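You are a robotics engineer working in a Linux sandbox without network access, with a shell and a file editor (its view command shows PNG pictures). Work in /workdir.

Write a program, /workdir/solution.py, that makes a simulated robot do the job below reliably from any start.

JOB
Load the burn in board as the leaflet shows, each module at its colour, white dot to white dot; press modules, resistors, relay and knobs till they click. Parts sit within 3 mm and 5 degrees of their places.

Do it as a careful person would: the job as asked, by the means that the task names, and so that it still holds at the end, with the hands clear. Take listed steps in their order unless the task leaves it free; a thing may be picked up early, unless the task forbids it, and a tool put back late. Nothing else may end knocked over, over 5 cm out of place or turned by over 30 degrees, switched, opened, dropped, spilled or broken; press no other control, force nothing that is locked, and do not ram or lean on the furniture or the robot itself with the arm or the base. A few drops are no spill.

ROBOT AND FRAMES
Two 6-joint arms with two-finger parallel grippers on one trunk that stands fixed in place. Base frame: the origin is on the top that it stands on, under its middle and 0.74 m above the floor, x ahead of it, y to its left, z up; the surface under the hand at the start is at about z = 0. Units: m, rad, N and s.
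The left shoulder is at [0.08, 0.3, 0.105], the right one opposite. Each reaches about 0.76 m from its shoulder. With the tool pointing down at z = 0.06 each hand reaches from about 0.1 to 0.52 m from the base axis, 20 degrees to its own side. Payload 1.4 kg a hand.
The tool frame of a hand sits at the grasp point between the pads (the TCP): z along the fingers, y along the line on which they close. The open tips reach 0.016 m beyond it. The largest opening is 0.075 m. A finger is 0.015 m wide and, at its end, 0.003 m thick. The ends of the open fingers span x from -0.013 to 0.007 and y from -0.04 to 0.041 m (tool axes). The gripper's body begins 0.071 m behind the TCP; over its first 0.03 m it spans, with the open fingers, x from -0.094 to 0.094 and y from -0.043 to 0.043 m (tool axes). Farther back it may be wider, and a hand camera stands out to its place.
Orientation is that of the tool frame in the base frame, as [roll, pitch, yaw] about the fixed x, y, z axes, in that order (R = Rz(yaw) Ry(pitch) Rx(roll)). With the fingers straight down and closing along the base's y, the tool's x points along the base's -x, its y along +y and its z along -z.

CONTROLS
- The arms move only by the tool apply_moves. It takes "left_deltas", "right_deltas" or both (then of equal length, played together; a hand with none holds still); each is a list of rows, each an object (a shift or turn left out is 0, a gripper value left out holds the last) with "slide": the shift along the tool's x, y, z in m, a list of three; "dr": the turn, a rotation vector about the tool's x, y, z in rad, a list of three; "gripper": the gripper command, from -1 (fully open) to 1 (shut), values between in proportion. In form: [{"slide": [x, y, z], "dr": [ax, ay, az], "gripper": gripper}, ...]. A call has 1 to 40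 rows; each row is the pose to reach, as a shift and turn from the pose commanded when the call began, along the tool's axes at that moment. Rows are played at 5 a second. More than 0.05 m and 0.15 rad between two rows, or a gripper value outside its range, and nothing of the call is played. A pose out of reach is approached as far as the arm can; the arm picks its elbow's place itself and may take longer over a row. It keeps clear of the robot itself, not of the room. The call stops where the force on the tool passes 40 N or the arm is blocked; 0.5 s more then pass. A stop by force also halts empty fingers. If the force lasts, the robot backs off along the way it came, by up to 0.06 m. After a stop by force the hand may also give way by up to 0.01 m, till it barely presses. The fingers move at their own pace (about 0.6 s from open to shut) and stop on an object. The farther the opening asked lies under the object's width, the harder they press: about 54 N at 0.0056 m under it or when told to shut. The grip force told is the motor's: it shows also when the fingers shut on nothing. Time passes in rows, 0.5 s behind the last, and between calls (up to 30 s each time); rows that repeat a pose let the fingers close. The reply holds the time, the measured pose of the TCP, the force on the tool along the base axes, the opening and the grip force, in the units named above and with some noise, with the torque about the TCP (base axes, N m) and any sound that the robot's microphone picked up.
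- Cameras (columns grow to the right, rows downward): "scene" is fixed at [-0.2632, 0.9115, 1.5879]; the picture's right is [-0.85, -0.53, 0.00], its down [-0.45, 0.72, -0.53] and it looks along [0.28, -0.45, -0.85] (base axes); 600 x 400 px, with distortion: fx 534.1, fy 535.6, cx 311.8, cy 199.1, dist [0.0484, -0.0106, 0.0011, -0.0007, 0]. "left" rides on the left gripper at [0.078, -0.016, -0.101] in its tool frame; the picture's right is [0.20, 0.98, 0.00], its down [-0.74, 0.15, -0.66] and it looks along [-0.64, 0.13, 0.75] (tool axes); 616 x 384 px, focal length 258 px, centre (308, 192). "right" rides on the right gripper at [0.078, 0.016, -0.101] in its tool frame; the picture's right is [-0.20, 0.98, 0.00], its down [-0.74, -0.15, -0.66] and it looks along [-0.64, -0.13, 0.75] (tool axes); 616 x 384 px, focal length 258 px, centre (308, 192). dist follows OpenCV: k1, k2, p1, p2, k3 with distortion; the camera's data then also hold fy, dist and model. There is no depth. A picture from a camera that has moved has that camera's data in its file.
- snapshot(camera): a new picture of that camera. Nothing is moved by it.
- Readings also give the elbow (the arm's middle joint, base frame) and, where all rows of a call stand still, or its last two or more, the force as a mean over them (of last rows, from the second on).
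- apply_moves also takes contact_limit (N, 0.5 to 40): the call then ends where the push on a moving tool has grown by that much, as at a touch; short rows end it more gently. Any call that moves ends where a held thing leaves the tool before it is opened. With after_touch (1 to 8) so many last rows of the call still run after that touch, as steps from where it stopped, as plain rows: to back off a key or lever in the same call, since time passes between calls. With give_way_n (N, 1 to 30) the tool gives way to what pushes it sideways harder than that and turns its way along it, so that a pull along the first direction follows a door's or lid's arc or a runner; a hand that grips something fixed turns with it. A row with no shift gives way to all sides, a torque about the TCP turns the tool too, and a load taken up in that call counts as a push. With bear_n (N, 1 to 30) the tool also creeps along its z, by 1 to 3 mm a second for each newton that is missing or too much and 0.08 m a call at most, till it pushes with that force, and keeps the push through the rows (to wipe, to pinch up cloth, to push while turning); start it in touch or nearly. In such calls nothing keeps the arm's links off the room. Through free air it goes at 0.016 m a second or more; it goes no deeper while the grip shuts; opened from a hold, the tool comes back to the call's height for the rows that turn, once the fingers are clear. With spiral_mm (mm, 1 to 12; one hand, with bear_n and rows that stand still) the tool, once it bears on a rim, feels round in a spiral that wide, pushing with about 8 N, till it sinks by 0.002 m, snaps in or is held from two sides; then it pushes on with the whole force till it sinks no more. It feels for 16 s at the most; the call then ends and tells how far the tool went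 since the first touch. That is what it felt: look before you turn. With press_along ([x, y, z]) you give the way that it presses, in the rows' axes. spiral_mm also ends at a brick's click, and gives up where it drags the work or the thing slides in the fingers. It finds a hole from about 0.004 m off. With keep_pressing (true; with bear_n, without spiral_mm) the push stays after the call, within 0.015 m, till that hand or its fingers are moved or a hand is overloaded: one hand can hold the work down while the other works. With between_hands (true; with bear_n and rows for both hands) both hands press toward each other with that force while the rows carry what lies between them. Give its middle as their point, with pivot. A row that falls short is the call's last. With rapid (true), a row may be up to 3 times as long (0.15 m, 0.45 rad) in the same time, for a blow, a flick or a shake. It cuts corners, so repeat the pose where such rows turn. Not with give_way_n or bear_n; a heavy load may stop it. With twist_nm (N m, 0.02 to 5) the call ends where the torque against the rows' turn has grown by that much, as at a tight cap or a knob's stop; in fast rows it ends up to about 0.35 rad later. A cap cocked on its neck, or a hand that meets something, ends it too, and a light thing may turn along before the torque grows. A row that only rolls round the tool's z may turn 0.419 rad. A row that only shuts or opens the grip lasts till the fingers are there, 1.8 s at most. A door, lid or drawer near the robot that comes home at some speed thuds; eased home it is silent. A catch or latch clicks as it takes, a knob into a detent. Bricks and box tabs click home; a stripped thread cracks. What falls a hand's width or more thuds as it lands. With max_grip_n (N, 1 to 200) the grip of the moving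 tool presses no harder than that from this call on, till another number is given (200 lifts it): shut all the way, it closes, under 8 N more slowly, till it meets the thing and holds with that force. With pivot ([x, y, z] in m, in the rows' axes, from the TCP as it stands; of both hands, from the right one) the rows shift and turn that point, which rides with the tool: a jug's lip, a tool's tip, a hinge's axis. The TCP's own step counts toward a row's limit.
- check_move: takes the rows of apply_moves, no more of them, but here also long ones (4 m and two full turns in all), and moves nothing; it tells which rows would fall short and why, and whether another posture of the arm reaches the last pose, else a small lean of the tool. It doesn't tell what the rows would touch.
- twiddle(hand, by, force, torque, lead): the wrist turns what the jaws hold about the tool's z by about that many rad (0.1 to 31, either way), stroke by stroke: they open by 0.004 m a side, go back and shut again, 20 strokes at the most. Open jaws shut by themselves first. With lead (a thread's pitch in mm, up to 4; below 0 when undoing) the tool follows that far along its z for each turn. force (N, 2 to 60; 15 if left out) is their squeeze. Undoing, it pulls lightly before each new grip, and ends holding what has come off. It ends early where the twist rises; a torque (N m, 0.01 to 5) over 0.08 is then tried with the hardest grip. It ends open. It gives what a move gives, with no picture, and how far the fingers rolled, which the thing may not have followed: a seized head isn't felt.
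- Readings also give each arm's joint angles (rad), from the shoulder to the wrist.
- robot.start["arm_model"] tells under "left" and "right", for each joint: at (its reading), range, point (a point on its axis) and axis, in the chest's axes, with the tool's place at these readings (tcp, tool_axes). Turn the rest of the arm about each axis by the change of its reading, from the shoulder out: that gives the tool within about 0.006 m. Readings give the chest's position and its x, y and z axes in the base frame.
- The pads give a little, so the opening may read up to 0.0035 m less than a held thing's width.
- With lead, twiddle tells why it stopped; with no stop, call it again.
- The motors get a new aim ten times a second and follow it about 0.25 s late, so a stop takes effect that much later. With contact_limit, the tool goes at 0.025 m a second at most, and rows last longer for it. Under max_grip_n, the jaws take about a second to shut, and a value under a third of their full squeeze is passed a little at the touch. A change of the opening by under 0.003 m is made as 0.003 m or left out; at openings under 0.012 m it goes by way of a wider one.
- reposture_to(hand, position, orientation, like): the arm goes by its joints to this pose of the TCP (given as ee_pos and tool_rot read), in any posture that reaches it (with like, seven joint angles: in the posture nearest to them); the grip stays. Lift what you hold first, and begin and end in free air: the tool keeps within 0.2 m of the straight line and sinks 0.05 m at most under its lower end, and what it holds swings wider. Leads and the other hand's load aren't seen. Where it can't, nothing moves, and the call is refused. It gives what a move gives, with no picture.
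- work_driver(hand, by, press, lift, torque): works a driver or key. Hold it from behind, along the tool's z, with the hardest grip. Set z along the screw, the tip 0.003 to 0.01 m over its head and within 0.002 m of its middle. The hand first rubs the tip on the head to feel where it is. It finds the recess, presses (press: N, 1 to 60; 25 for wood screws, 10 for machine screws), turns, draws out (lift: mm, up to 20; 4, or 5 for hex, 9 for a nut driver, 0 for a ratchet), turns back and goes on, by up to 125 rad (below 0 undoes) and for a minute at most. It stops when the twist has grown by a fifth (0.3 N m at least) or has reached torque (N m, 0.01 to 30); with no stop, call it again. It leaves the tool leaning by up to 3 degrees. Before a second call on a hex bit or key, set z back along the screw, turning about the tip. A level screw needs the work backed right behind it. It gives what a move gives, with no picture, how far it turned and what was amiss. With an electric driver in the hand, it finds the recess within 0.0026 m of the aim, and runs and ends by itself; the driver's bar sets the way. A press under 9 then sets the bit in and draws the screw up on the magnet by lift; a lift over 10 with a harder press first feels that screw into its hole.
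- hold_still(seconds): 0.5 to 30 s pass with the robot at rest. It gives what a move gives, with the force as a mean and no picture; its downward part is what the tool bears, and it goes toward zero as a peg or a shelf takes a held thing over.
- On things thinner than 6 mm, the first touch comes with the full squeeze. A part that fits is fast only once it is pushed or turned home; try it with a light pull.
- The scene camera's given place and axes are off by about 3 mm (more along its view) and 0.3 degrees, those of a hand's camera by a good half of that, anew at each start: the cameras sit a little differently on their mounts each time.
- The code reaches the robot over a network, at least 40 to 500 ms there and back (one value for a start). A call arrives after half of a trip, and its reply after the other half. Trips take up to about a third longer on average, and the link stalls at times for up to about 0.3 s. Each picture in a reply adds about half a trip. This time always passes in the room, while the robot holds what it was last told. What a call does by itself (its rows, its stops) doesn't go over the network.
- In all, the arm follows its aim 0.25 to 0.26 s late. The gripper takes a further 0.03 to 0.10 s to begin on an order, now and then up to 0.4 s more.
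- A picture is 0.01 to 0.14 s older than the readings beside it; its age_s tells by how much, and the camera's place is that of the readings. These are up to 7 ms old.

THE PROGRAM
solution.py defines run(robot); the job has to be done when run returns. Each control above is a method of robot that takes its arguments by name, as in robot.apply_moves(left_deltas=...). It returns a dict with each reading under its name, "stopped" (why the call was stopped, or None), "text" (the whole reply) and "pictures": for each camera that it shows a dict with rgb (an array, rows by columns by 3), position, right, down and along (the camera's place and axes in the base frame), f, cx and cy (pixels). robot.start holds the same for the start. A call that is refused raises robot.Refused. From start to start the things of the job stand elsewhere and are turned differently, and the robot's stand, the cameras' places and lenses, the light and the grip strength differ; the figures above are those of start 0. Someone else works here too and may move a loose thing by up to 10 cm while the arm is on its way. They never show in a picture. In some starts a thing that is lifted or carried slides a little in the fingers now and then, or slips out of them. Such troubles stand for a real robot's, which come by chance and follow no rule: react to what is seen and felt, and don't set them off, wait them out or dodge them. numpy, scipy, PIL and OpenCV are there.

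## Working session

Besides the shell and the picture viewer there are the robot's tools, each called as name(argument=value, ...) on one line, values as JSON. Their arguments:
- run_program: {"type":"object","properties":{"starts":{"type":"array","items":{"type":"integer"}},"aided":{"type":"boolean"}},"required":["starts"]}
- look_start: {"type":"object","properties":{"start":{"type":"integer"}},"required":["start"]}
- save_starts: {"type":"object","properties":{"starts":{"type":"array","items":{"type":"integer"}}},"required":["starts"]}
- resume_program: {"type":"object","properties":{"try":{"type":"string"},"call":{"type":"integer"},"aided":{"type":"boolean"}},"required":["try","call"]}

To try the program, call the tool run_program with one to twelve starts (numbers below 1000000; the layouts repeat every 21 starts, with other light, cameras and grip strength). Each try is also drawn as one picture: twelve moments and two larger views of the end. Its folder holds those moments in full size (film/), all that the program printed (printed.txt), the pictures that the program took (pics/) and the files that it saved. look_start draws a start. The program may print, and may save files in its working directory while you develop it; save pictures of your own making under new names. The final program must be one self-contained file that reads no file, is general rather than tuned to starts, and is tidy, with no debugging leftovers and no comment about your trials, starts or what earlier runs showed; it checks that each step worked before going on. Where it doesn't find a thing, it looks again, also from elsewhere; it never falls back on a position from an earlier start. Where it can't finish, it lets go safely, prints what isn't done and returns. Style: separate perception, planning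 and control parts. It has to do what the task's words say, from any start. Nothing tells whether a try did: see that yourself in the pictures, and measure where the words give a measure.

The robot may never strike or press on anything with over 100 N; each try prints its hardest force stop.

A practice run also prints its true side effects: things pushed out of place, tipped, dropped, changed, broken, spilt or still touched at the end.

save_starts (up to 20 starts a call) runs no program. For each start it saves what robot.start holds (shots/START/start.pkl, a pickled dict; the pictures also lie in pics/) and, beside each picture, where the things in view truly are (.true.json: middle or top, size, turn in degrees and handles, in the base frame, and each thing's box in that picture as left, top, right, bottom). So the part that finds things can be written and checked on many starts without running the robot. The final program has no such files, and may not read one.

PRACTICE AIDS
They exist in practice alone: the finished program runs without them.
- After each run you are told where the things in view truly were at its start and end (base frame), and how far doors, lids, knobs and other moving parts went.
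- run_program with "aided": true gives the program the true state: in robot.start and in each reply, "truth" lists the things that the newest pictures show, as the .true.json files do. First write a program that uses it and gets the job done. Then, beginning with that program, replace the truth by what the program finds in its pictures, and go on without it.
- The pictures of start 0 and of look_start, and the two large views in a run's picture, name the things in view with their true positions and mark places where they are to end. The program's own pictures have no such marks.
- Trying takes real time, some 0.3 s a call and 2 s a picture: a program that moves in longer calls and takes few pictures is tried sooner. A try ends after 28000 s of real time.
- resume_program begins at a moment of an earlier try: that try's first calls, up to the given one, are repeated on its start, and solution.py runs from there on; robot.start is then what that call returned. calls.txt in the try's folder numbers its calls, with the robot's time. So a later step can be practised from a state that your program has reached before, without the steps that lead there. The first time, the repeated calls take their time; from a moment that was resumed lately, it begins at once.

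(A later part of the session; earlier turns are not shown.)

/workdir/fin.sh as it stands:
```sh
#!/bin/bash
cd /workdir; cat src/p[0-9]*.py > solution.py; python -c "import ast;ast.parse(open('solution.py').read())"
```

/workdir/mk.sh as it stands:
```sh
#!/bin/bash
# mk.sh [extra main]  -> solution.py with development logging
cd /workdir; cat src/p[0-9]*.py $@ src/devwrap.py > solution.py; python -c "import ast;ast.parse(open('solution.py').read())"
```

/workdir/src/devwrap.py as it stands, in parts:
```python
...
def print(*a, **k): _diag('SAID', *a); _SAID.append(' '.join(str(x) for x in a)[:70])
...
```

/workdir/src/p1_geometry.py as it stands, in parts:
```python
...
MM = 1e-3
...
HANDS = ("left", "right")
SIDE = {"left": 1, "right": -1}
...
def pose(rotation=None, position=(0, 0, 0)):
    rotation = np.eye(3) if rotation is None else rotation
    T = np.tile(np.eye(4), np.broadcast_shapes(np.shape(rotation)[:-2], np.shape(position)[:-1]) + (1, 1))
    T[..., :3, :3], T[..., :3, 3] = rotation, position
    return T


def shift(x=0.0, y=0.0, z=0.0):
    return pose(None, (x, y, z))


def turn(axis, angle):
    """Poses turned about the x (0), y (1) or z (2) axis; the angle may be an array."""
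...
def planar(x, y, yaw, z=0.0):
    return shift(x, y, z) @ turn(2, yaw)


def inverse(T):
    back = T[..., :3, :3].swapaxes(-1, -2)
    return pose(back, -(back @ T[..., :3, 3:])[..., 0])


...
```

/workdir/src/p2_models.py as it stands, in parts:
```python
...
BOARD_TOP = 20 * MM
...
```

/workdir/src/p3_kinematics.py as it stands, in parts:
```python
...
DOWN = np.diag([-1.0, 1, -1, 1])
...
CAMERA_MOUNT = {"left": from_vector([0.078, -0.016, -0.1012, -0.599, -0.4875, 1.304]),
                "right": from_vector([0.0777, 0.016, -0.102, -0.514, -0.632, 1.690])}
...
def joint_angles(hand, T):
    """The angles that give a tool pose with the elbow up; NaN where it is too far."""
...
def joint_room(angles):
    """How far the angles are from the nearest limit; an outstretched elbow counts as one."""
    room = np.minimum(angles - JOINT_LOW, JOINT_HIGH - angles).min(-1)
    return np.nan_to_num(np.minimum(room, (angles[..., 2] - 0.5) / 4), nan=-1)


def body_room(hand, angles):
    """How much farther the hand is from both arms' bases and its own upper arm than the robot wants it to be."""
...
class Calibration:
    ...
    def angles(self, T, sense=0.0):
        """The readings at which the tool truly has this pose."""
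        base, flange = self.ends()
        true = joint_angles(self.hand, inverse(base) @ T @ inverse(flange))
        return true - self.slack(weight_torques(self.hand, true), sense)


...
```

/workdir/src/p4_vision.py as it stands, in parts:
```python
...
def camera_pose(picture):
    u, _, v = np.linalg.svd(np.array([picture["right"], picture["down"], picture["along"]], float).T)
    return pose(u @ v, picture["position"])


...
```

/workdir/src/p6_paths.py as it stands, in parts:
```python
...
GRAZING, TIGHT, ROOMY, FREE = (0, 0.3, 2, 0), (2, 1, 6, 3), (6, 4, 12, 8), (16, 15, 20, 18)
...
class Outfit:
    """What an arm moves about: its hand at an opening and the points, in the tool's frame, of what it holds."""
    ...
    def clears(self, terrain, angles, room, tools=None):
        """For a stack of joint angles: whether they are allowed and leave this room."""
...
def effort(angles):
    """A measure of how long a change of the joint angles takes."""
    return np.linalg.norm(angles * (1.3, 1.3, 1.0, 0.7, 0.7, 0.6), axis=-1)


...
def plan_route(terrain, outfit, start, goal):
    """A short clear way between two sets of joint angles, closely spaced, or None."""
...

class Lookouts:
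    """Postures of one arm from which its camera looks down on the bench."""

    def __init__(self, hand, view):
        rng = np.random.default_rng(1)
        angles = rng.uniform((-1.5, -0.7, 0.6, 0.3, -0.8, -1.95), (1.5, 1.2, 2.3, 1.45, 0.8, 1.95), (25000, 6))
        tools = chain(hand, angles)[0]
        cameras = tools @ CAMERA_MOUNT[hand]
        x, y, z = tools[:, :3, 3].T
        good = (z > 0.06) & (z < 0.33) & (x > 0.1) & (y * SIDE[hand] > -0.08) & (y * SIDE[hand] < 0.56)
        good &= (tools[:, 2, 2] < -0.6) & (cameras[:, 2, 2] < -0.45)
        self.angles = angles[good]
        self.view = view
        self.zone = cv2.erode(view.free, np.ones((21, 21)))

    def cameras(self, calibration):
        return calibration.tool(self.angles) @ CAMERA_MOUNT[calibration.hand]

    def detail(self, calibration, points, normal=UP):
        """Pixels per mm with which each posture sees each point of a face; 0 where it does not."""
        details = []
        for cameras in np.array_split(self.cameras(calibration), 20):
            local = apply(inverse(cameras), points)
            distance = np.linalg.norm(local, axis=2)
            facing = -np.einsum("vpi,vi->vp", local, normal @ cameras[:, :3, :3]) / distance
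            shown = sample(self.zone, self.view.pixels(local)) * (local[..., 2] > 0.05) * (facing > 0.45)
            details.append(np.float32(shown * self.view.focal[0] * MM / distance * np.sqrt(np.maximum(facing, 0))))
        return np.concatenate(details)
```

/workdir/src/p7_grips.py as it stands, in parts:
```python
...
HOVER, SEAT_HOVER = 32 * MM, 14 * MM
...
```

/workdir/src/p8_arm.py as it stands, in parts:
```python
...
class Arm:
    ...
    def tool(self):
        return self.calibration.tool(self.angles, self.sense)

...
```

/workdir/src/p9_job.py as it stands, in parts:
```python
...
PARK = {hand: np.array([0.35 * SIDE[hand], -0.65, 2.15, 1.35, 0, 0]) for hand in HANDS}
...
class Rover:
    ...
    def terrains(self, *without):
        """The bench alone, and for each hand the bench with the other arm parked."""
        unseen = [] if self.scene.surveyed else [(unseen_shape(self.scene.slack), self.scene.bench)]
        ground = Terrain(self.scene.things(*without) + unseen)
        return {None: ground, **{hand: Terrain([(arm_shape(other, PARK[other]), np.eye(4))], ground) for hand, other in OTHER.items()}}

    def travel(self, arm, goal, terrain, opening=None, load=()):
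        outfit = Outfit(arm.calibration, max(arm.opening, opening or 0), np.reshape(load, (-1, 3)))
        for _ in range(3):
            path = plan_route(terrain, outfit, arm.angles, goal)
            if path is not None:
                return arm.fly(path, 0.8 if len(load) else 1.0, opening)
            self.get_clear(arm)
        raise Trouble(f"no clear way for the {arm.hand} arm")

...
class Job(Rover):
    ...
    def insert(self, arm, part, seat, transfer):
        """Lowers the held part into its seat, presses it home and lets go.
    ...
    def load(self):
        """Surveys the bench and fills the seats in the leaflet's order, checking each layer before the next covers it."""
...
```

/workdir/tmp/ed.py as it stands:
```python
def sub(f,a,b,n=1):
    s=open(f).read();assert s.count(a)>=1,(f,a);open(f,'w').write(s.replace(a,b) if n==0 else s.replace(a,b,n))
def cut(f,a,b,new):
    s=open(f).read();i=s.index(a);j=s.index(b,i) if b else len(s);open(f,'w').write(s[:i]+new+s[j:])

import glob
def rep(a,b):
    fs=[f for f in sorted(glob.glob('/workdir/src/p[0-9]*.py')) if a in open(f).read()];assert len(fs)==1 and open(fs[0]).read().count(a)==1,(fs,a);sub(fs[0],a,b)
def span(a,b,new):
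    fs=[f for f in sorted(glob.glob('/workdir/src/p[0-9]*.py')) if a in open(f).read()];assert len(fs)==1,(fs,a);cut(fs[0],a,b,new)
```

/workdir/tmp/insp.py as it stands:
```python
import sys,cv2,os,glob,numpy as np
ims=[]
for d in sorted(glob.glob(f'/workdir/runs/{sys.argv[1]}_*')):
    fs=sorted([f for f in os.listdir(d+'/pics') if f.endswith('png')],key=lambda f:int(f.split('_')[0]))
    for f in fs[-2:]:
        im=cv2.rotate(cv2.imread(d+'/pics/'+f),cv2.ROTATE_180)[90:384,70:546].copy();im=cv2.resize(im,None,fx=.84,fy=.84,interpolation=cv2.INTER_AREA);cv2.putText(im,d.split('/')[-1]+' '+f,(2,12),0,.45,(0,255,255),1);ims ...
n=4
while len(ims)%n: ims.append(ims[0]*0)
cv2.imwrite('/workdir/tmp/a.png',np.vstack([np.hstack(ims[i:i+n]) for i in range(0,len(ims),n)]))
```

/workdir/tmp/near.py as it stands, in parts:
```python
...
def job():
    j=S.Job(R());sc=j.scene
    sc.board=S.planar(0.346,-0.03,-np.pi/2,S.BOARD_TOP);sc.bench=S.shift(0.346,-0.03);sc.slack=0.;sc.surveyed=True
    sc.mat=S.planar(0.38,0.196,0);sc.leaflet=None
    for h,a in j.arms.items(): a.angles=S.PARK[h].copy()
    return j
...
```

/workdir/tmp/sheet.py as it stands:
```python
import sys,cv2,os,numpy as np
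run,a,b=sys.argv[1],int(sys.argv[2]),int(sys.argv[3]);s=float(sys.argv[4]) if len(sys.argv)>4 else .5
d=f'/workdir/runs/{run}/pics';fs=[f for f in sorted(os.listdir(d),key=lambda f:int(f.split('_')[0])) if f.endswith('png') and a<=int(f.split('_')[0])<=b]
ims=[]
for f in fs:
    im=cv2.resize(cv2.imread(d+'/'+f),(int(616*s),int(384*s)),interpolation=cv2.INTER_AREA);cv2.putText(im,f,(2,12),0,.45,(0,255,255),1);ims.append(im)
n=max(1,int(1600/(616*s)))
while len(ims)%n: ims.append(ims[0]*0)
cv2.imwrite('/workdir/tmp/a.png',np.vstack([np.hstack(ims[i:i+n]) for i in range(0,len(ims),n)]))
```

View /workdir/runs/036_start109/film.png

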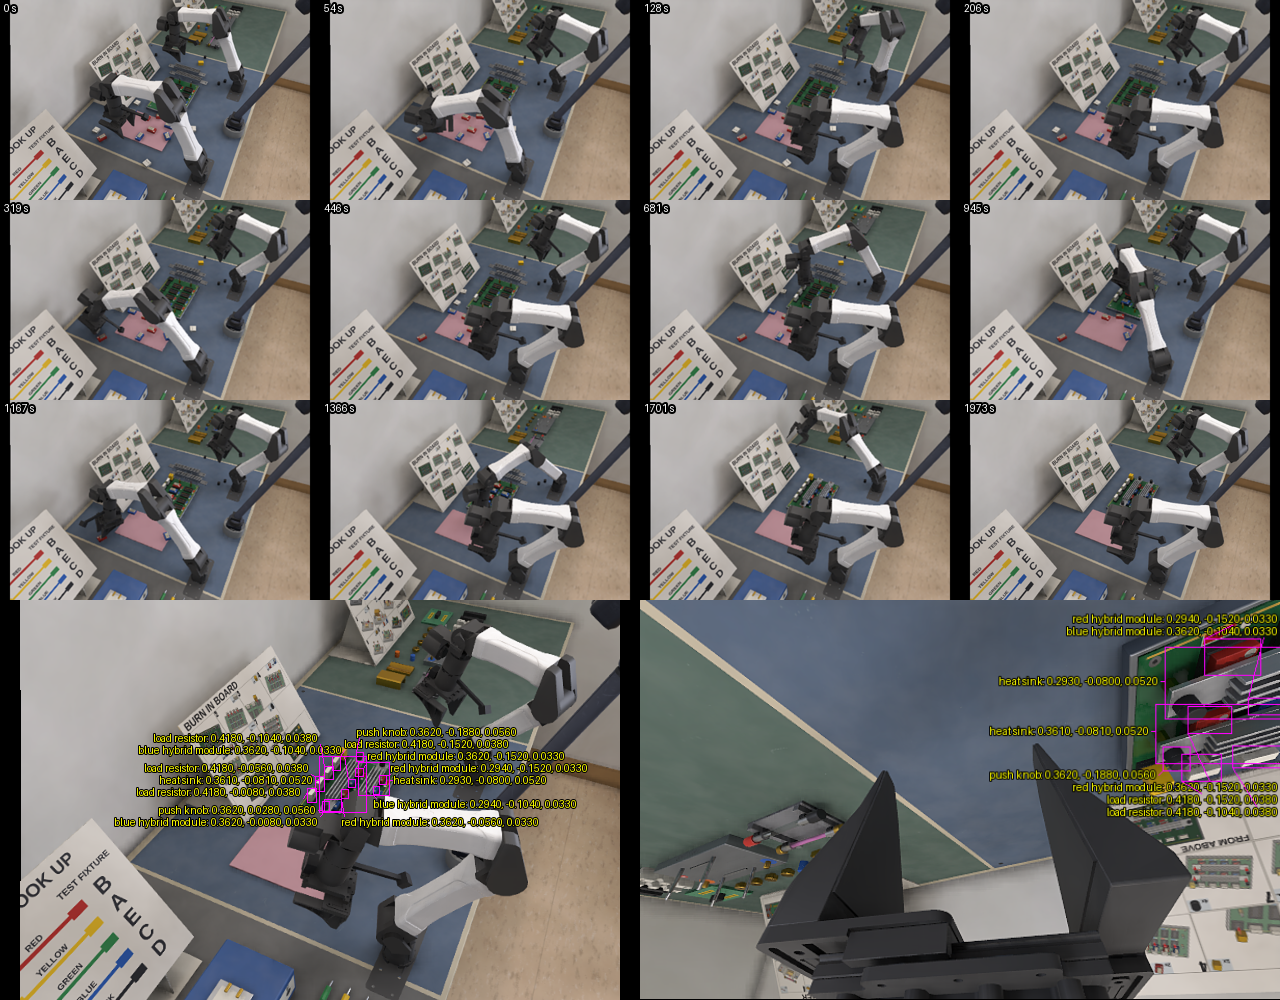

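```bash
cd /workdir && cat runs/036_start109/pics/812_left.json | head -c 900; echo; cat > tmp/stuck.py <<'EOF'
from near import *
from S import *
import json
j=job();sc=j.scene
sc.board=planar(0.346,-0.08,-np.pi/2,BOARD_TOP);sc.bench=shift(0.346,-0.08);sc.mat=planar(0.38,0.146,0)
def ang(n):
    d=json.load(open(f'/workdir/runs/036_start109/pics/{n}_left.json'))
    T=camera_pose({k:np.array(v) if isinstance(v,list) else v for k,v in d.items()})@inverse(CAMERA_MOUNT['left'])
    return joint_angles('left',T),T
cal=j.arms['left'].calibration;terr=j.terrains()['left'];o=Outfit(cal)
for n in (810,812,816):
    a,T=ang(n);print(n,a,T[:3,3],T[:3,2],'room',joint_room(a),body_room('left',a),'park route',plan_route(terr,o,a,PARK['left']) is not None)
    for dz in (0,.025):
        b=cal.angles(shift(z=dz)@cal.tool(a));print('  ',dz,b,joint_room(b),body_room('left',b),[bool(o.clears(terr,b[None],r)[0]) for r in (TIGHT,ROOMY,FREE)],plan_route(terr,o,b,PARK['left']) is not None)
EOF
cd tmp && python stuck.py; cd ..; python tmp/sheet.py 036_start109 804 822 0.6
```

```text
{"position": [0.5125, 0.393, 0.1738], "right": [0.9003, 0.2382, 0.3644], "down": [0.1167, -0.9384, 0.3251], "along": [0.4194, -0.2502, -0.8727], "f": 258.4, "cx": 308.0, "cy": 192.0, "age_s": 0.049}
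810 [0.013 0.211 1.792 0.613 0.48  1.851] [0.514 0.345 0.113] [ 0.439  0.468 -0.767] room 0.2077234638576806 0.23194637909117657 park route True
   0 [0.013 0.211 1.792 0.614 0.48  1.851] 0.2077234638576806 0.23191306856794194 [True, True, True] True
   0.025 [0.013 0.196 1.71  0.711 0.48  1.851] 0.2077234638576806 0.22947722246953942 [True, True, True] True
812 [-0.093  0.795  1.138  0.984  0.464 -1.408] [0.566 0.367 0.059] [ 0.24   0.427 -0.872] room 0.15940611208527689 0.21371045059342478 park route False
   0 [-0.093  0.795  1.138  0.985  0.464 -1.408] 0.1594307115015925 0.21368189538992008 [True, True, False] False
   0.025 [-0.093  0.783  1.059  1.075  0.464 -1.408] 0.13984276751073693 0.20599956052272841 [True, True, False] False
816 [-1.219  0.455  1.476  1.253  0.661 -1.792] [ 0.321 -0.018  0.133] [ 0.565  0.243 -0.789] room 0.2440069834288469 0.1601058093169163 park route True
   0 [-1.219  0.455  1.476  1.254  0.661 -1.792] 0.244025306042909 0.16012477977096815 [True, True, True] True
   0.025 [-1.219  0.446  1.39   1.349  0.661 -1.792] 0.1860889373008634 0.16967137174133015 [True, True, True] True
```

View /workdir/tmp/a.png

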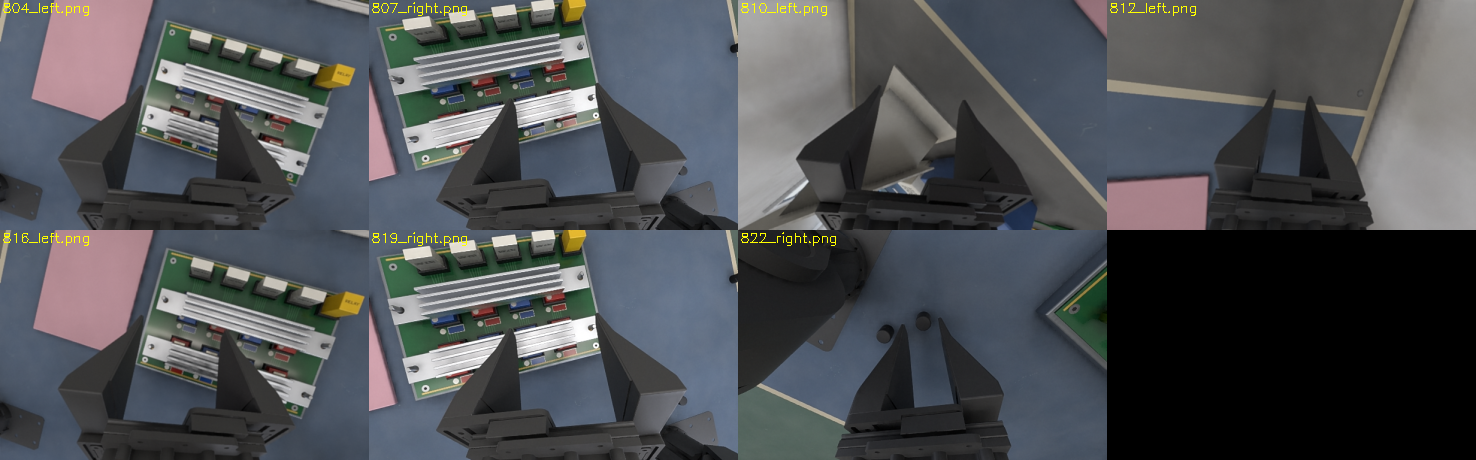

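```bash
cd /workdir && PYTHONPATH=tmp python - <<'EOF'
from ed import *
rep('''class Lookouts:''','''def plan_detour(terrain, outfit, start, goal, stations):
    """A clear way that passes one of these postures, or None."""
    stations = stations[outfit.clears(terrain, stations, FREE)]
    for via in stations[np.argsort(effort(stations - start) + 0.5 * effort(stations - goal))[:60:5]]:
        first = plan_route(terrain, outfit, start, via)
        second = None if first is None else plan_route(terrain, outfit, via, goal)
        if second is not None:
            return np.vstack([first, second])
    return None


class Lookouts:''')
rep('''        for _ in range(3):
            path = plan_route(terrain, outfit, arm.angles, goal)
            if path is not None:
''','''        for last_try in (False, False, True):
            path = plan_route(terrain, outfit, arm.angles, goal)
            if path is None and last_try:
                path = plan_detour(terrain, outfit, arm.angles, goal, self.lookouts[arm.hand].angles)
            if path is not None:
''')
EOF
./fin.sh; cat > tmp/stuck2.py <<'EOF'
from near import *
from S import *
j=job();sc=j.scene
sc.board=planar(0.346,-0.08,-np.pi/2,BOARD_TOP);sc.bench=shift(0.346,-0.08);sc.mat=planar(0.38,0.146,0)
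rng=np.random.default_rng(0)
for hand in HANDS:
    cal=j.arms[hand].calibration;terr=j.terrains()[hand];o=Outfit(cal,0.045);st=j.lookouts[hand].angles
    n=3000
    T=pose(None,np.c_[rng.uniform(.08,.68,n),rng.uniform(-.15,.5,n)*SIDE[hand],np.full(n,.02)])@turn(2,rng.uniform(0,6.28,n))@turn(1,rng.uniform(0,.8,n))@turn(2,rng.uniform(0,6.28,n))@DOWN
    a=cal.angles(T);up=cal.angles(shift(z=HOVER)@T)
    ok=o.clears(terr,a,TIGHT)&(joint_room(a)>.035)&(joint_room(up)>.015)&(body_room(hand,a)>MM)
    ups=list(up[ok][:150])
    if hand=='left': ups.insert(0,np.array([-0.093,0.783,1.059,1.075,0.464,-1.408]))
    bad=0
    for u in ups:
        if plan_route(terr,o,u,PARK[hand]) is None:
            t0=time.time();d=plan_detour(terr,o,u,PARK[hand],st);bad+=1
            print(hand,cal.tool(u)[:3,3],u,'body %.0f'%(body_room(hand,u)*1e3),'hover clear',o.clears(terr,u[None],TIGHT)[0],'detour',d is not None,round(time.time()-t0,1))
    print(hand,len(ups),'no direct route',bad)
EOF
cd tmp && time python stuck2.py
```

```text
left [0.562 0.367 0.076] [-0.093  0.783  1.059  1.075  0.464 -1.408] body 206 hover clear True detour True 0.6
left [0.51  0.32  0.052] [-0.076  0.881  0.843  1.512  0.063 -1.494] body 164 hover clear True detour True 0.2
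left 151 no direct route 2
right 150 no direct route 0
real	0m17.481s
user	0m17.495s
sys	0m0.120s
```

```bash
cd /workdir && ./mk.sh && python tmp/undef.py && ./fin.sh && cp solution.py final_v5.py && cp -r src src_bak11 && python tmp/insp.py 036
```

```text
undefined set()
unused []
write-only attributes set()
unknown attributes set()
```

View /workdir/tmp/a.png

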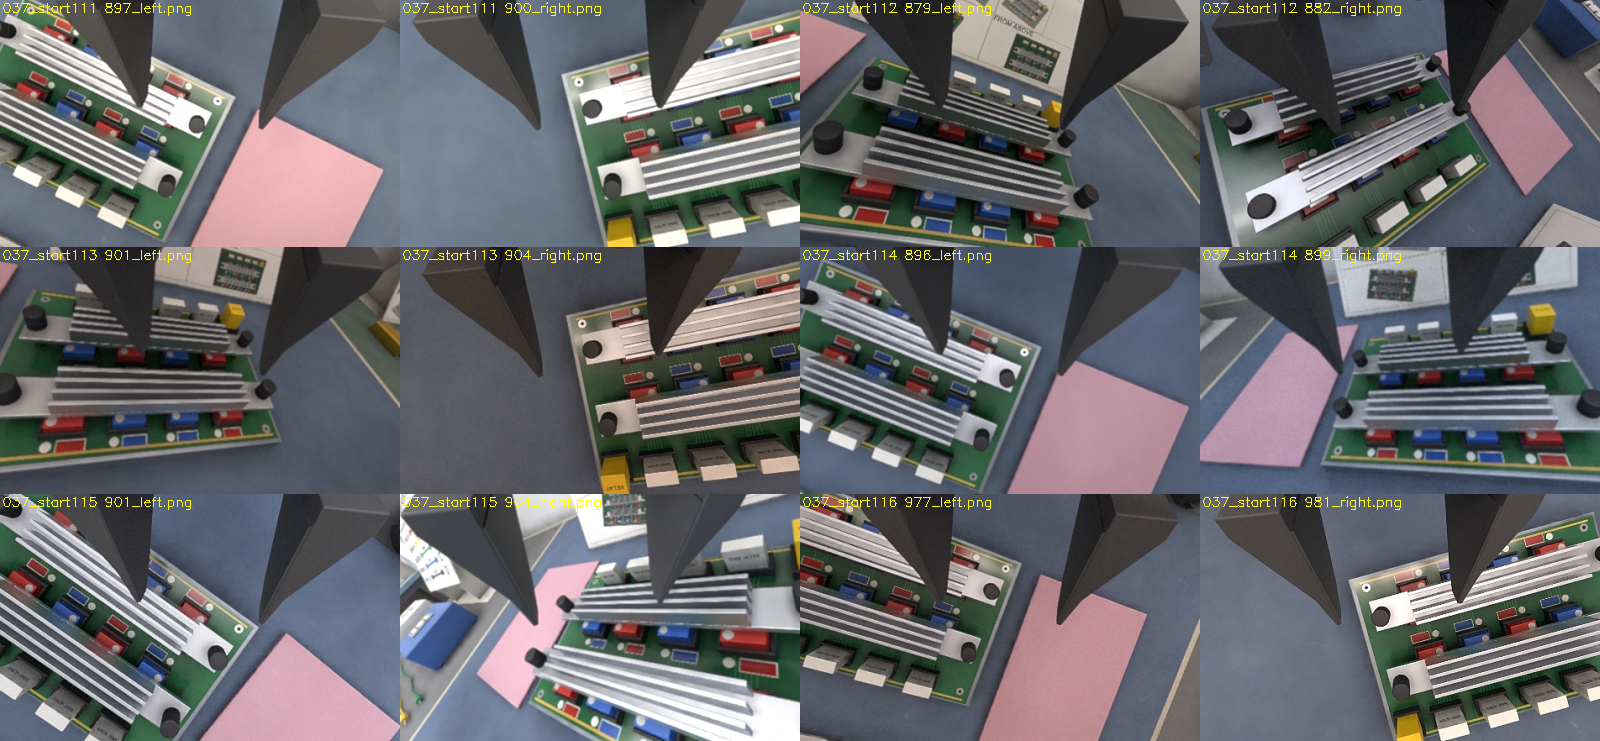

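run_program(starts=[111,112,113,114,115,116])

```text
start 111: the program ran to its end; ended at 1533 s after 845 calls; force stops 0; side effects: none; picture: runs/037_start111/film.png
truly, at the start (base frame, m): heat sink middle [0.114, -0.166, 0.011], turned -11.0 degrees; heat sink middle [0.564, -0.435, 0.011], turned -11.0 degrees; red hybrid module middle [0.262, 0.211, 0.015], turned -141.0 degrees; blue hybrid module middle [0.245, 0.129, 0.012], turned 86.0 degrees; blue hybrid module middle [0.414, 0.263, 0.015], turned 50.0 degrees; red hybrid module middle [0.411, 0.167, 0.015], turned -90.0 degrees; blue hybrid module middle [0.474, 0.167, 0.015], turned -90.0 degrees; red hybrid module middle [0.401, 0.351, 0.009], turned -102.0 degrees; blue hybrid module middle [0.134, 0.055, 0.009], turned -10.0 degrees; red hybrid module middle [0.348, 0.167, 0.015], turned -90.0 degrees; load resistor middle [0.204, 0.064, 0.006], turned 79.0 degrees; load resistor middle [0.555, 0.307, 0.006], turned 65.0 degrees; load resistor middle [0.476, 0.074, 0.006], turned -156.0 degrees; load resistor middle [0.535, 0.369, 0.006], turned -12.0 degrees; push knob middle [0.303, -0.371, 0.009], turned 54.0 degrees; push knob middle [0.325, -0.227, 0.009], turned -33.0 degrees
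truly, at the end (base frame, m): heat sink middle [0.362, -0.031, 0.052], turned 90.0 degrees; heat sink middle [0.293, -0.031, 0.052], turned 90.0 degrees; red hybrid module middle [0.362, -0.006, 0.033], turned -90.0 degrees; blue hybrid module middle [0.362, -0.054, 0.033], turned -90.0 degrees; blue hybrid module middle [0.362, 0.042, 0.033], turned -90.0 degrees; red hybrid module middle [0.294, -0.102, 0.033], turned -90.0 degrees; red hybrid module middle [0.294, 0.042, 0.033], turned -90.0 degrees; blue hybrid module middle [0.294, -0.054, 0.033], turned -90.0 degrees; red hybrid module middle [0.362, -0.102, 0.033], turned -89.0 degrees; load resistor middle [0.418, -0.102, 0.038], turned 90.0 degrees; load resistor middle [0.418, -0.006, 0.038], turned 90.0 degrees; load resistor middle [0.418, -0.054, 0.038], turned 90.0 degrees; load resistor middle [0.418, 0.042, 0.038], turned -90.0 degrees; push knob middle [0.294, -0.138, 0.056], turned 116.0 degrees; push knob middle [0.362, -0.138, 0.056], turned -19.0 degrees; push knob middle [0.294, 0.078, 0.056], turned -98.0 degrees
resistor 3: the left arm fell short: row 1 (row 1: the arm would meet the robot's body; short by 0.006 m and 0.017 rad)
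heat sink 1: the right arm fell short: row 8 (row 8: the arm would meet the robot's body; short by 0.006 m and 0.0 rad)
heat sink 1: the right arm fell short: row 3 (row 3: the arm would meet the robot's body; short by 0.007 m and 0.0 rad)
heat sink 1: the right arm fell short: row 2 (row 2: the arm would meet the robot's body; short by 0.007 m and 0.017 rad)
heat sink 1: the right arm fell short: row 1 (row 1: the arm would meet the robot's body; short by 0.004 m and 0.017 rad)
heat sink 1: the left arm fell short: row 3 (row 3: the arm would meet the robot's body; short by 0.006 m and 0.0 rad)
the board is loaded

start 112: the program ran to its end; ended at 1455 s after 827 calls; force stops 0; side effects: none; picture: runs/037_start112/film.png
truly, at the start (base frame, m): heat sink middle [0.297, -0.299, 0.011], turned 0.0 degrees; heat sink middle [0.403, -0.365, 0.011], turned -175.0 degrees; red hybrid module middle [0.248, 0.175, 0.015], turned -90.0 degrees; blue hybrid module middle [0.183, 0.086, 0.014], turned -126.0 degrees; blue hybrid module middle [0.297, 0.133, 0.015], turned -173.0 degrees; red hybrid module middle [0.261, 0.074, 0.009], turned -91.0 degrees; blue hybrid module middle [0.387, -0.017, 0.009], turned -45.0 degrees; red hybrid module middle [0.401, 0.186, 0.015], turned 82.0 degrees; blue hybrid module middle [0.185, 0.175, 0.015], turned -90.0 degrees; red hybrid module middle [0.248, 0.117, 0.015], turned -90.0 degrees; load resistor middle [0.337, 0.33, 0.006], turned -7.0 degrees; load resistor middle [0.394, 0.049, 0.006], turned -140.0 degrees; load resistor middle [0.136, 0.145, 0.009], turned 115.0 degrees; load resistor middle [0.082, 0.044, 0.006], turned -74.0 degrees; push knob middle [0.38, -0.464, 0.009], turned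 12.0 degrees; push knob middle [0.397, -0.229, 0.009], turned 56.0 degrees
truly, at the end (base frame, m): heat sink middle [0.261, -0.079, 0.052], turned 90.0 degrees; heat sink middle [0.194, -0.079, 0.052], turned -90.0 degrees; red hybrid module middle [0.262, -0.056, 0.033], turned -89.0 degrees; blue hybrid module middle [0.262, -0.104, 0.033], turned -90.0 degrees; blue hybrid module middle [0.194, -0.056, 0.033], turned -90.0 degrees; red hybrid module middle [0.194, -0.152, 0.033], turned -90.0 degrees; blue hybrid module middle [0.194, -0.104, 0.033], turned -90.0 degrees; red hybrid module middle [0.194, -0.008, 0.033], turned -89.0 degrees; blue hybrid module middle [0.262, -0.008, 0.033], turned -90.0 degrees; red hybrid module middle [0.262, -0.152, 0.033], turned -90.0 degrees; load resistor middle [0.318, -0.008, 0.038], turned 90.0 degrees; load resistor middle [0.318, -0.104, 0.038], turned -90.0 degrees; load resistor middle [0.318, -0.056, 0.038], turned 90.0 degrees; load resistor middle [0.318, -0.152, 0.038], turned -90.0 degrees; push knob middle [0.194, -0.188, 0.056], turned 50.0 degrees; push knob middle [0.194, 0.028, 0.056], turned 49.0 degrees
resistor 2: the part has slipped from the left hand
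resistor 3: the part has slipped from the left hand
red module 1: the part has slipped from the left hand
blue module 2: the part has slipped from the right hand
the board is loaded

start 113: the program ran to its end; ended at 1667 s after 846 calls; force stops 0; side effects: none; picture: runs/037_start113/film.png
truly, at the start (base frame, m): heat sink middle [0.378, -0.22, 0.011], turned 0.0 degrees; heat sink middle [0.222, -0.383, 0.011], turned 84.0 degrees; red hybrid module middle [0.352, 0.272, 0.015], turned -32.0 degrees; blue hybrid module middle [0.411, 0.225, 0.015], turned 90.0 degrees; red hybrid module middle [0.411, 0.167, 0.015], turned -90.0 degrees; blue hybrid module middle [0.5, 0.179, 0.015], turned 104.0 degrees; red hybrid module middle [0.516, 0.237, 0.012], turned -100.0 degrees; blue hybrid module middle [0.242, 0.217, 0.012], turned 36.0 degrees; red hybrid module middle [0.348, 0.167, 0.015], turned -90.0 degrees; load resistor middle [0.402, 0.397, 0.006], turned 179.0 degrees; load resistor middle [0.638, 0.196, 0.006], turned -42.0 degrees; load resistor middle [0.189, 0.116, 0.006], turned 149.0 degrees; load resistor middle [0.557, 0.324, 0.006], turned 7.0 degrees; push knob middle [0.612, -0.353, 0.009], turned -43.0 degrees; push knob middle [0.34, -0.26, 0.009], turned -8.0 degrees; push knob middle [0.467, -0.024, 0.009], turned -151.0 degrees
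truly, at the end (base frame, m): heat sink middle [0.362, -0.031, 0.052], turned 90.0 degrees; heat sink middle [0.294, -0.03, 0.052], turned -90.0 degrees; red hybrid module middle [0.294, 0.042, 0.033], turned -89.0 degrees; blue hybrid module middle [0.294, -0.054, 0.033], turned -91.0 degrees; blue hybrid module middle [0.362, 0.042, 0.033], turned -90.0 degrees; red hybrid module middle [0.294, -0.102, 0.032], turned -90.0 degrees; blue hybrid module middle [0.362, -0.054, 0.033], turned -89.0 degrees; red hybrid module middle [0.362, -0.006, 0.033], turned -90.0 degrees; blue hybrid module middle [0.294, -0.006, 0.033], turned -90.0 degrees; red hybrid module middle [0.362, -0.102, 0.033], turned -90.0 degrees; load resistor middle [0.418, 0.042, 0.038], turned -90.0 degrees; load resistor middle [0.418, -0.054, 0.038], turned 90.0 degrees; load resistor middle [0.418, -0.102, 0.038], turned 90.0 degrees; push knob middle [0.362, -0.138, 0.056], turned 17.0 degrees; push knob middle [0.294, 0.078, 0.056], turned 140.0 degrees; push knob middle [0.362, 0.078, 0.056], turned -88.0 degrees
resistor 2: the right arm fell short: row 30 (row 30: the arm would meet the robot's body; short by 0.011 m and 0.122 rad)
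the board is loaded

start 114: the program ran to its end; ended at 1603 s after 841 calls; force stops 0; side effects: none; picture: runs/037_start114/film.png
truly, at the start (base frame, m): heat sink middle [0.38, -0.219, 0.011], turned 0.0 degrees; heat sink middle [0.263, -0.439, 0.011], turned -130.0 degrees; red hybrid module middle [0.312, 0.337, 0.009], turned -102.0 degrees; blue hybrid module middle [0.285, 0.167, 0.015], turned -90.0 degrees; blue hybrid module middle [0.386, 0.256, 0.015], turned 168.0 degrees; red hybrid module middle [0.426, 0.195, 0.015], turned -46.0 degrees; blue hybrid module middle [0.488, 0.144, 0.015], turned -94.0 degrees; red hybrid module middle [0.551, 0.322, 0.009], turned 7.0 degrees; blue hybrid module middle [0.325, 0.226, 0.015], turned -165.0 degrees; red hybrid module middle [0.348, 0.167, 0.015], turned -90.0 degrees; load resistor middle [0.479, 0.101, 0.006], turned 24.0 degrees; load resistor middle [0.1, 0.05, 0.006], turned 44.0 degrees; load resistor middle [0.203, 0.154, 0.006], turned -5.0 degrees; load resistor middle [0.345, 0.387, 0.006], turned 74.0 degrees; push knob middle [0.216, 0.075, 0.009], turned 33.0 degrees; push knob middle [0.623, -0.332, 0.009], turned -48.0 degrees
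truly, at the end (base frame, m): heat sink middle [0.361, -0.03, 0.052], turned 90.0 degrees; heat sink middle [0.294, -0.029, 0.052], turned -90.0 degrees; red hybrid module middle [0.294, 0.042, 0.033], turned -90.0 degrees; blue hybrid module middle [0.362, -0.054, 0.033], turned -90.0 degrees; blue hybrid module middle [0.362, 0.042, 0.033], turned -90.0 degrees; red hybrid module middle [0.362, -0.102, 0.033], turned -90.0 degrees; blue hybrid module middle [0.294, -0.054, 0.033], turned -89.0 degrees; red hybrid module middle [0.362, -0.006, 0.033], turned -89.0 degrees; blue hybrid module middle [0.294, -0.006, 0.033], turned -90.0 degrees; red hybrid module middle [0.294, -0.102, 0.033], turned -90.0 degrees; load resistor middle [0.418, -0.054, 0.038], turned -91.0 degrees; load resistor middle [0.418, -0.102, 0.038], turned 89.0 degrees; load resistor middle [0.418, -0.006, 0.038], turned 90.0 degrees; load resistor middle [0.418, 0.042, 0.038], turned 91.0 degrees; push knob middle [0.362, 0.078, 0.056], turned 170.0 degrees; push knob middle [0.362, -0.138, 0.056], turned -76.0 degrees
blue module 1: the part has slipped from the left hand
blue module 3: the blue module has slid too far in the fingers
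knob 4: the knob is not where it was
the board is loaded

start 115: the program ran to its end; ended at 1459 s after 847 calls; force stops 0; side effects: none; picture: runs/037_start115/film.png
truly, at the start (base frame, m): heat sink middle [0.264, -0.104, 0.011], turned -9.0 degrees; heat sink middle [0.459, -0.36, 0.011], turned -166.0 degrees; red hybrid module middle [0.338, 0.319, 0.015], turned -93.0 degrees; blue hybrid module middle [0.272, 0.264, 0.015], turned -93.0 degrees; blue hybrid module middle [0.401, 0.315, 0.015], turned 87.0 degrees; red hybrid module middle [0.427, 0.255, 0.015], turned -175.0 degrees; blue hybrid module middle [0.478, 0.255, 0.015], turned -91.0 degrees; red hybrid module middle [0.594, 0.365, 0.009], turned -4.0 degrees; blue hybrid module middle [0.272, 0.403, 0.015], turned -5.0 degrees; red hybrid module middle [0.335, 0.261, 0.015], turned -93.0 degrees; load resistor middle [0.341, 0.466, 0.006], turned -86.0 degrees; load resistor middle [0.464, 0.336, 0.012], turned 178.0 degrees; push knob middle [0.324, -0.209, 0.009], turned -1.0 degrees; push knob middle [0.21, -0.244, 0.009], turned -33.0 degrees; relay middle [0.343, -0.264, 0.011], turned 34.0 degrees; antistatic pad middle [0.368, 0.317, 0.003], turned -93.0 degrees
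truly, at the end (base frame, m): heat sink middle [0.363, 0.071, 0.052], turned -90.0 degrees; heat sink middle [0.295, 0.069, 0.052], turned -90.0 degrees; red hybrid module middle [0.362, 0.094, 0.033], turned -90.0 degrees; blue hybrid module middle [0.362, 0.046, 0.033], turned -90.0 degrees; blue hybrid module middle [0.294, 0.094, 0.033], turned -90.0 degrees; red hybrid module middle [0.294, -0.002, 0.033], turned -90.0 degrees; red hybrid module middle [0.294, 0.142, 0.033], turned -90.0 degrees; blue hybrid module middle [0.362, 0.142, 0.033], turned -90.0 degrees; red hybrid module middle [0.362, -0.002, 0.033], turned -90.0 degrees; load resistor middle [0.418, 0.094, 0.038], turned 90.0 degrees; load resistor middle [0.418, -0.002, 0.038], turned 90.0 degrees; load resistor middle [0.418, 0.046, 0.038], turned 90.0 degrees; load resistor middle [0.418, 0.142, 0.038], turned 90.0 degrees; push knob middle [0.362, 0.178, 0.056], turned -82.0 degrees; push knob middle [0.294, -0.038, 0.056], turned 147.0 degrees; push knob middle [0.294, 0.178, 0.056], turned -20.0 degrees
red module 2: the part has slipped from the left hand
the board is loaded

start 116: the program ran to its end; ended at 1725 s after 920 calls; force stops 0; side effects: none; picture: runs/037_start116/film.png
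truly, at the start (base frame, m): heat sink middle [0.186, -0.157, 0.011], turned -69.0 degrees; heat sink middle [0.291, -0.361, 0.011], turned 168.0 degrees; red hybrid module middle [0.348, 0.225, 0.015], turned -90.0 degrees; blue hybrid module middle [0.189, 0.179, 0.009], turned -148.0 degrees; blue hybrid module middle [0.429, 0.229, 0.015], turned -3.0 degrees; red hybrid module middle [0.441, 0.156, 0.015], turned -126.0 degrees; blue hybrid module middle [0.499, 0.108, 0.009], turned -11.0 degrees; red hybrid module middle [0.5, 0.203, 0.015], turned 10.0 degrees; blue hybrid module middle [0.294, 0.296, 0.015], turned 37.0 degrees; red hybrid module middle [0.348, 0.167, 0.015], turned -90.0 degrees; load resistor middle [0.185, 0.107, 0.006], turned 40.0 degrees; load resistor middle [0.424, 0.349, 0.006], turned -68.0 degrees; load resistor middle [0.553, 0.331, 0.006], turned 157.0 degrees; load resistor middle [0.469, -0.037, 0.006], turned -110.0 degrees; push knob middle [0.334, -0.286, 0.009], turned -152.0 degrees; push knob middle [0.541, -0.287, 0.009], turned 137.0 degrees
truly, at the end (base frame, m): heat sink middle [0.362, -0.031, 0.052], turned -90.0 degrees; heat sink middle [0.294, -0.029, 0.052], turned -90.0 degrees; red hybrid module middle [0.294, 0.042, 0.033], turned -90.0 degrees; blue hybrid module middle [0.362, -0.054, 0.033], turned -90.0 degrees; blue hybrid module middle [0.294, -0.006, 0.033], turned -90.0 degrees; red hybrid module middle [0.294, -0.102, 0.033], turned -90.0 degrees; blue hybrid module middle [0.294, -0.054, 0.033], turned -90.0 degrees; red hybrid module middle [0.362, -0.006, 0.033], turned -90.0 degrees; blue hybrid module middle [0.362, 0.042, 0.033], turned -90.0 degrees; red hybrid module middle [0.362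, -0.102, 0.033], turned -90.0 degrees; load resistor middle [0.418, -0.054, 0.038], turned 90.0 degrees; load resistor middle [0.418, 0.042, 0.038], turned 90.0 degrees; load resistor middle [0.418, -0.006, 0.038], turned -90.0 degrees; load resistor middle [0.418, -0.102, 0.038], turned -90.0 degrees; push knob middle [0.294, 0.078, 0.056], turned 149.0 degrees; push knob middle [0.362, 0.078, 0.056], turned -158.0 degrees
red module 2: the red module is not where it was
blue module 4: the blue module has slid too far in the fingers
the board is loaded
```

```bash
cd /workdir && cmp solution.py final_v5.py && cmp solution.py runs/037_start111/solution.py && python tmp/insp.py 037
```

```text
(no output)
```

View /workdir/tmp/a.png

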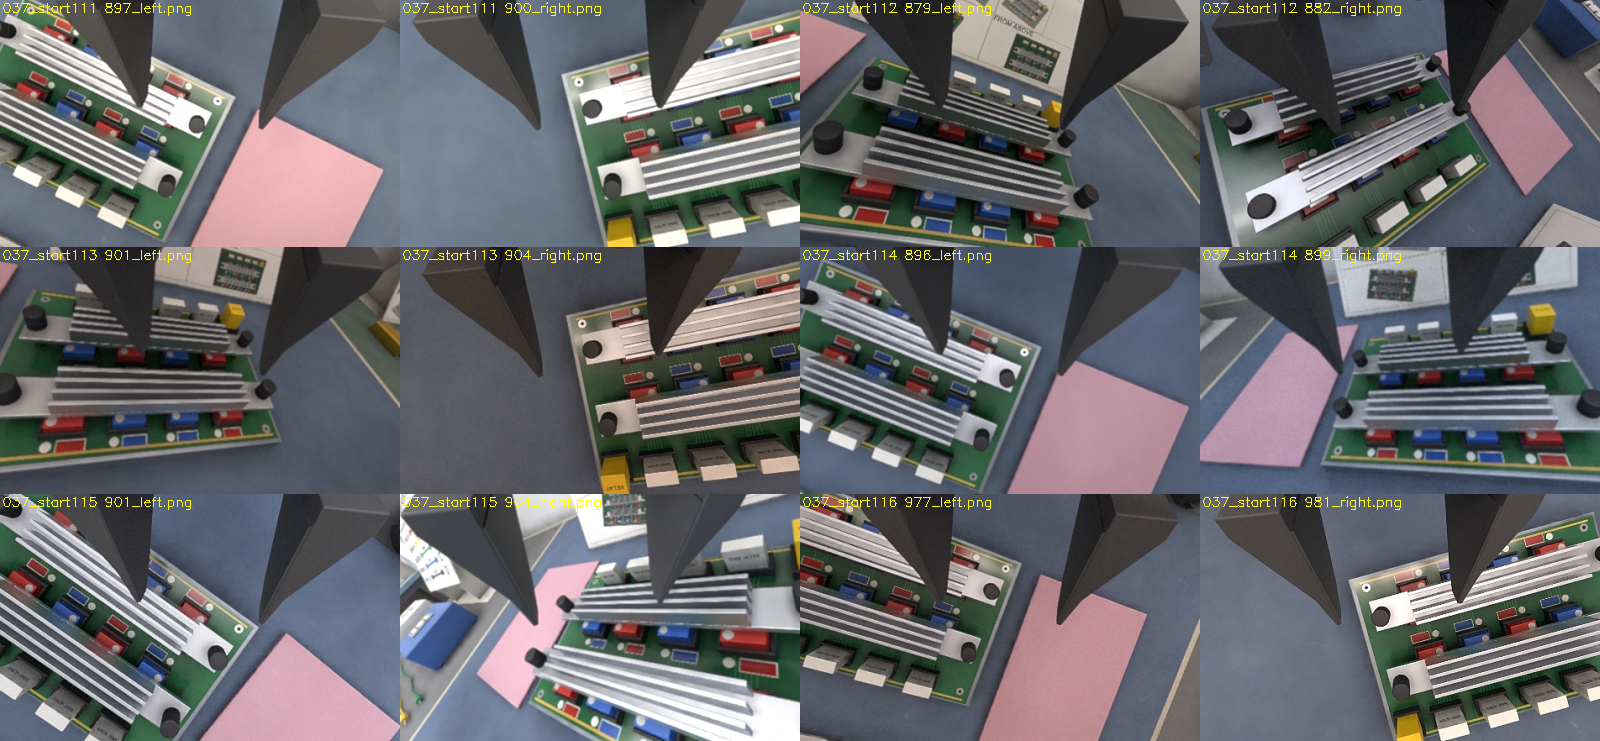

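```bash
cd /workdir && python - <<'EOF'
import cv2,glob,os,numpy as np
ims=[]
for s in (111,115):
    d=f'runs/037_start{s}'
    f=sorted(glob.glob(d+'/film/*.png'))[-1];im=cv2.imread(f);print(f,im.shape)
    fs=sorted(glob.glob(d+'/pics/*.png'),key=lambda f:int(os.path.basename(f).split('_')[0]))[-9:-2]
    row=[cv2.resize(im,(400,250))]+[cv2.resize(cv2.imread(f),(400,250),interpolation=cv2.INTER_AREA) for f in fs]
    ims+=[np.hstack(row[:4]),np.hstack(row[4:])]
cv2.imwrite('tmp/b.png',np.vstack(ims))
EOF
```

```text
runs/037_start111/film/11_1533s.png (400, 640, 3)
runs/037_start115/film/11_1459s.png (400, 640, 3)
```

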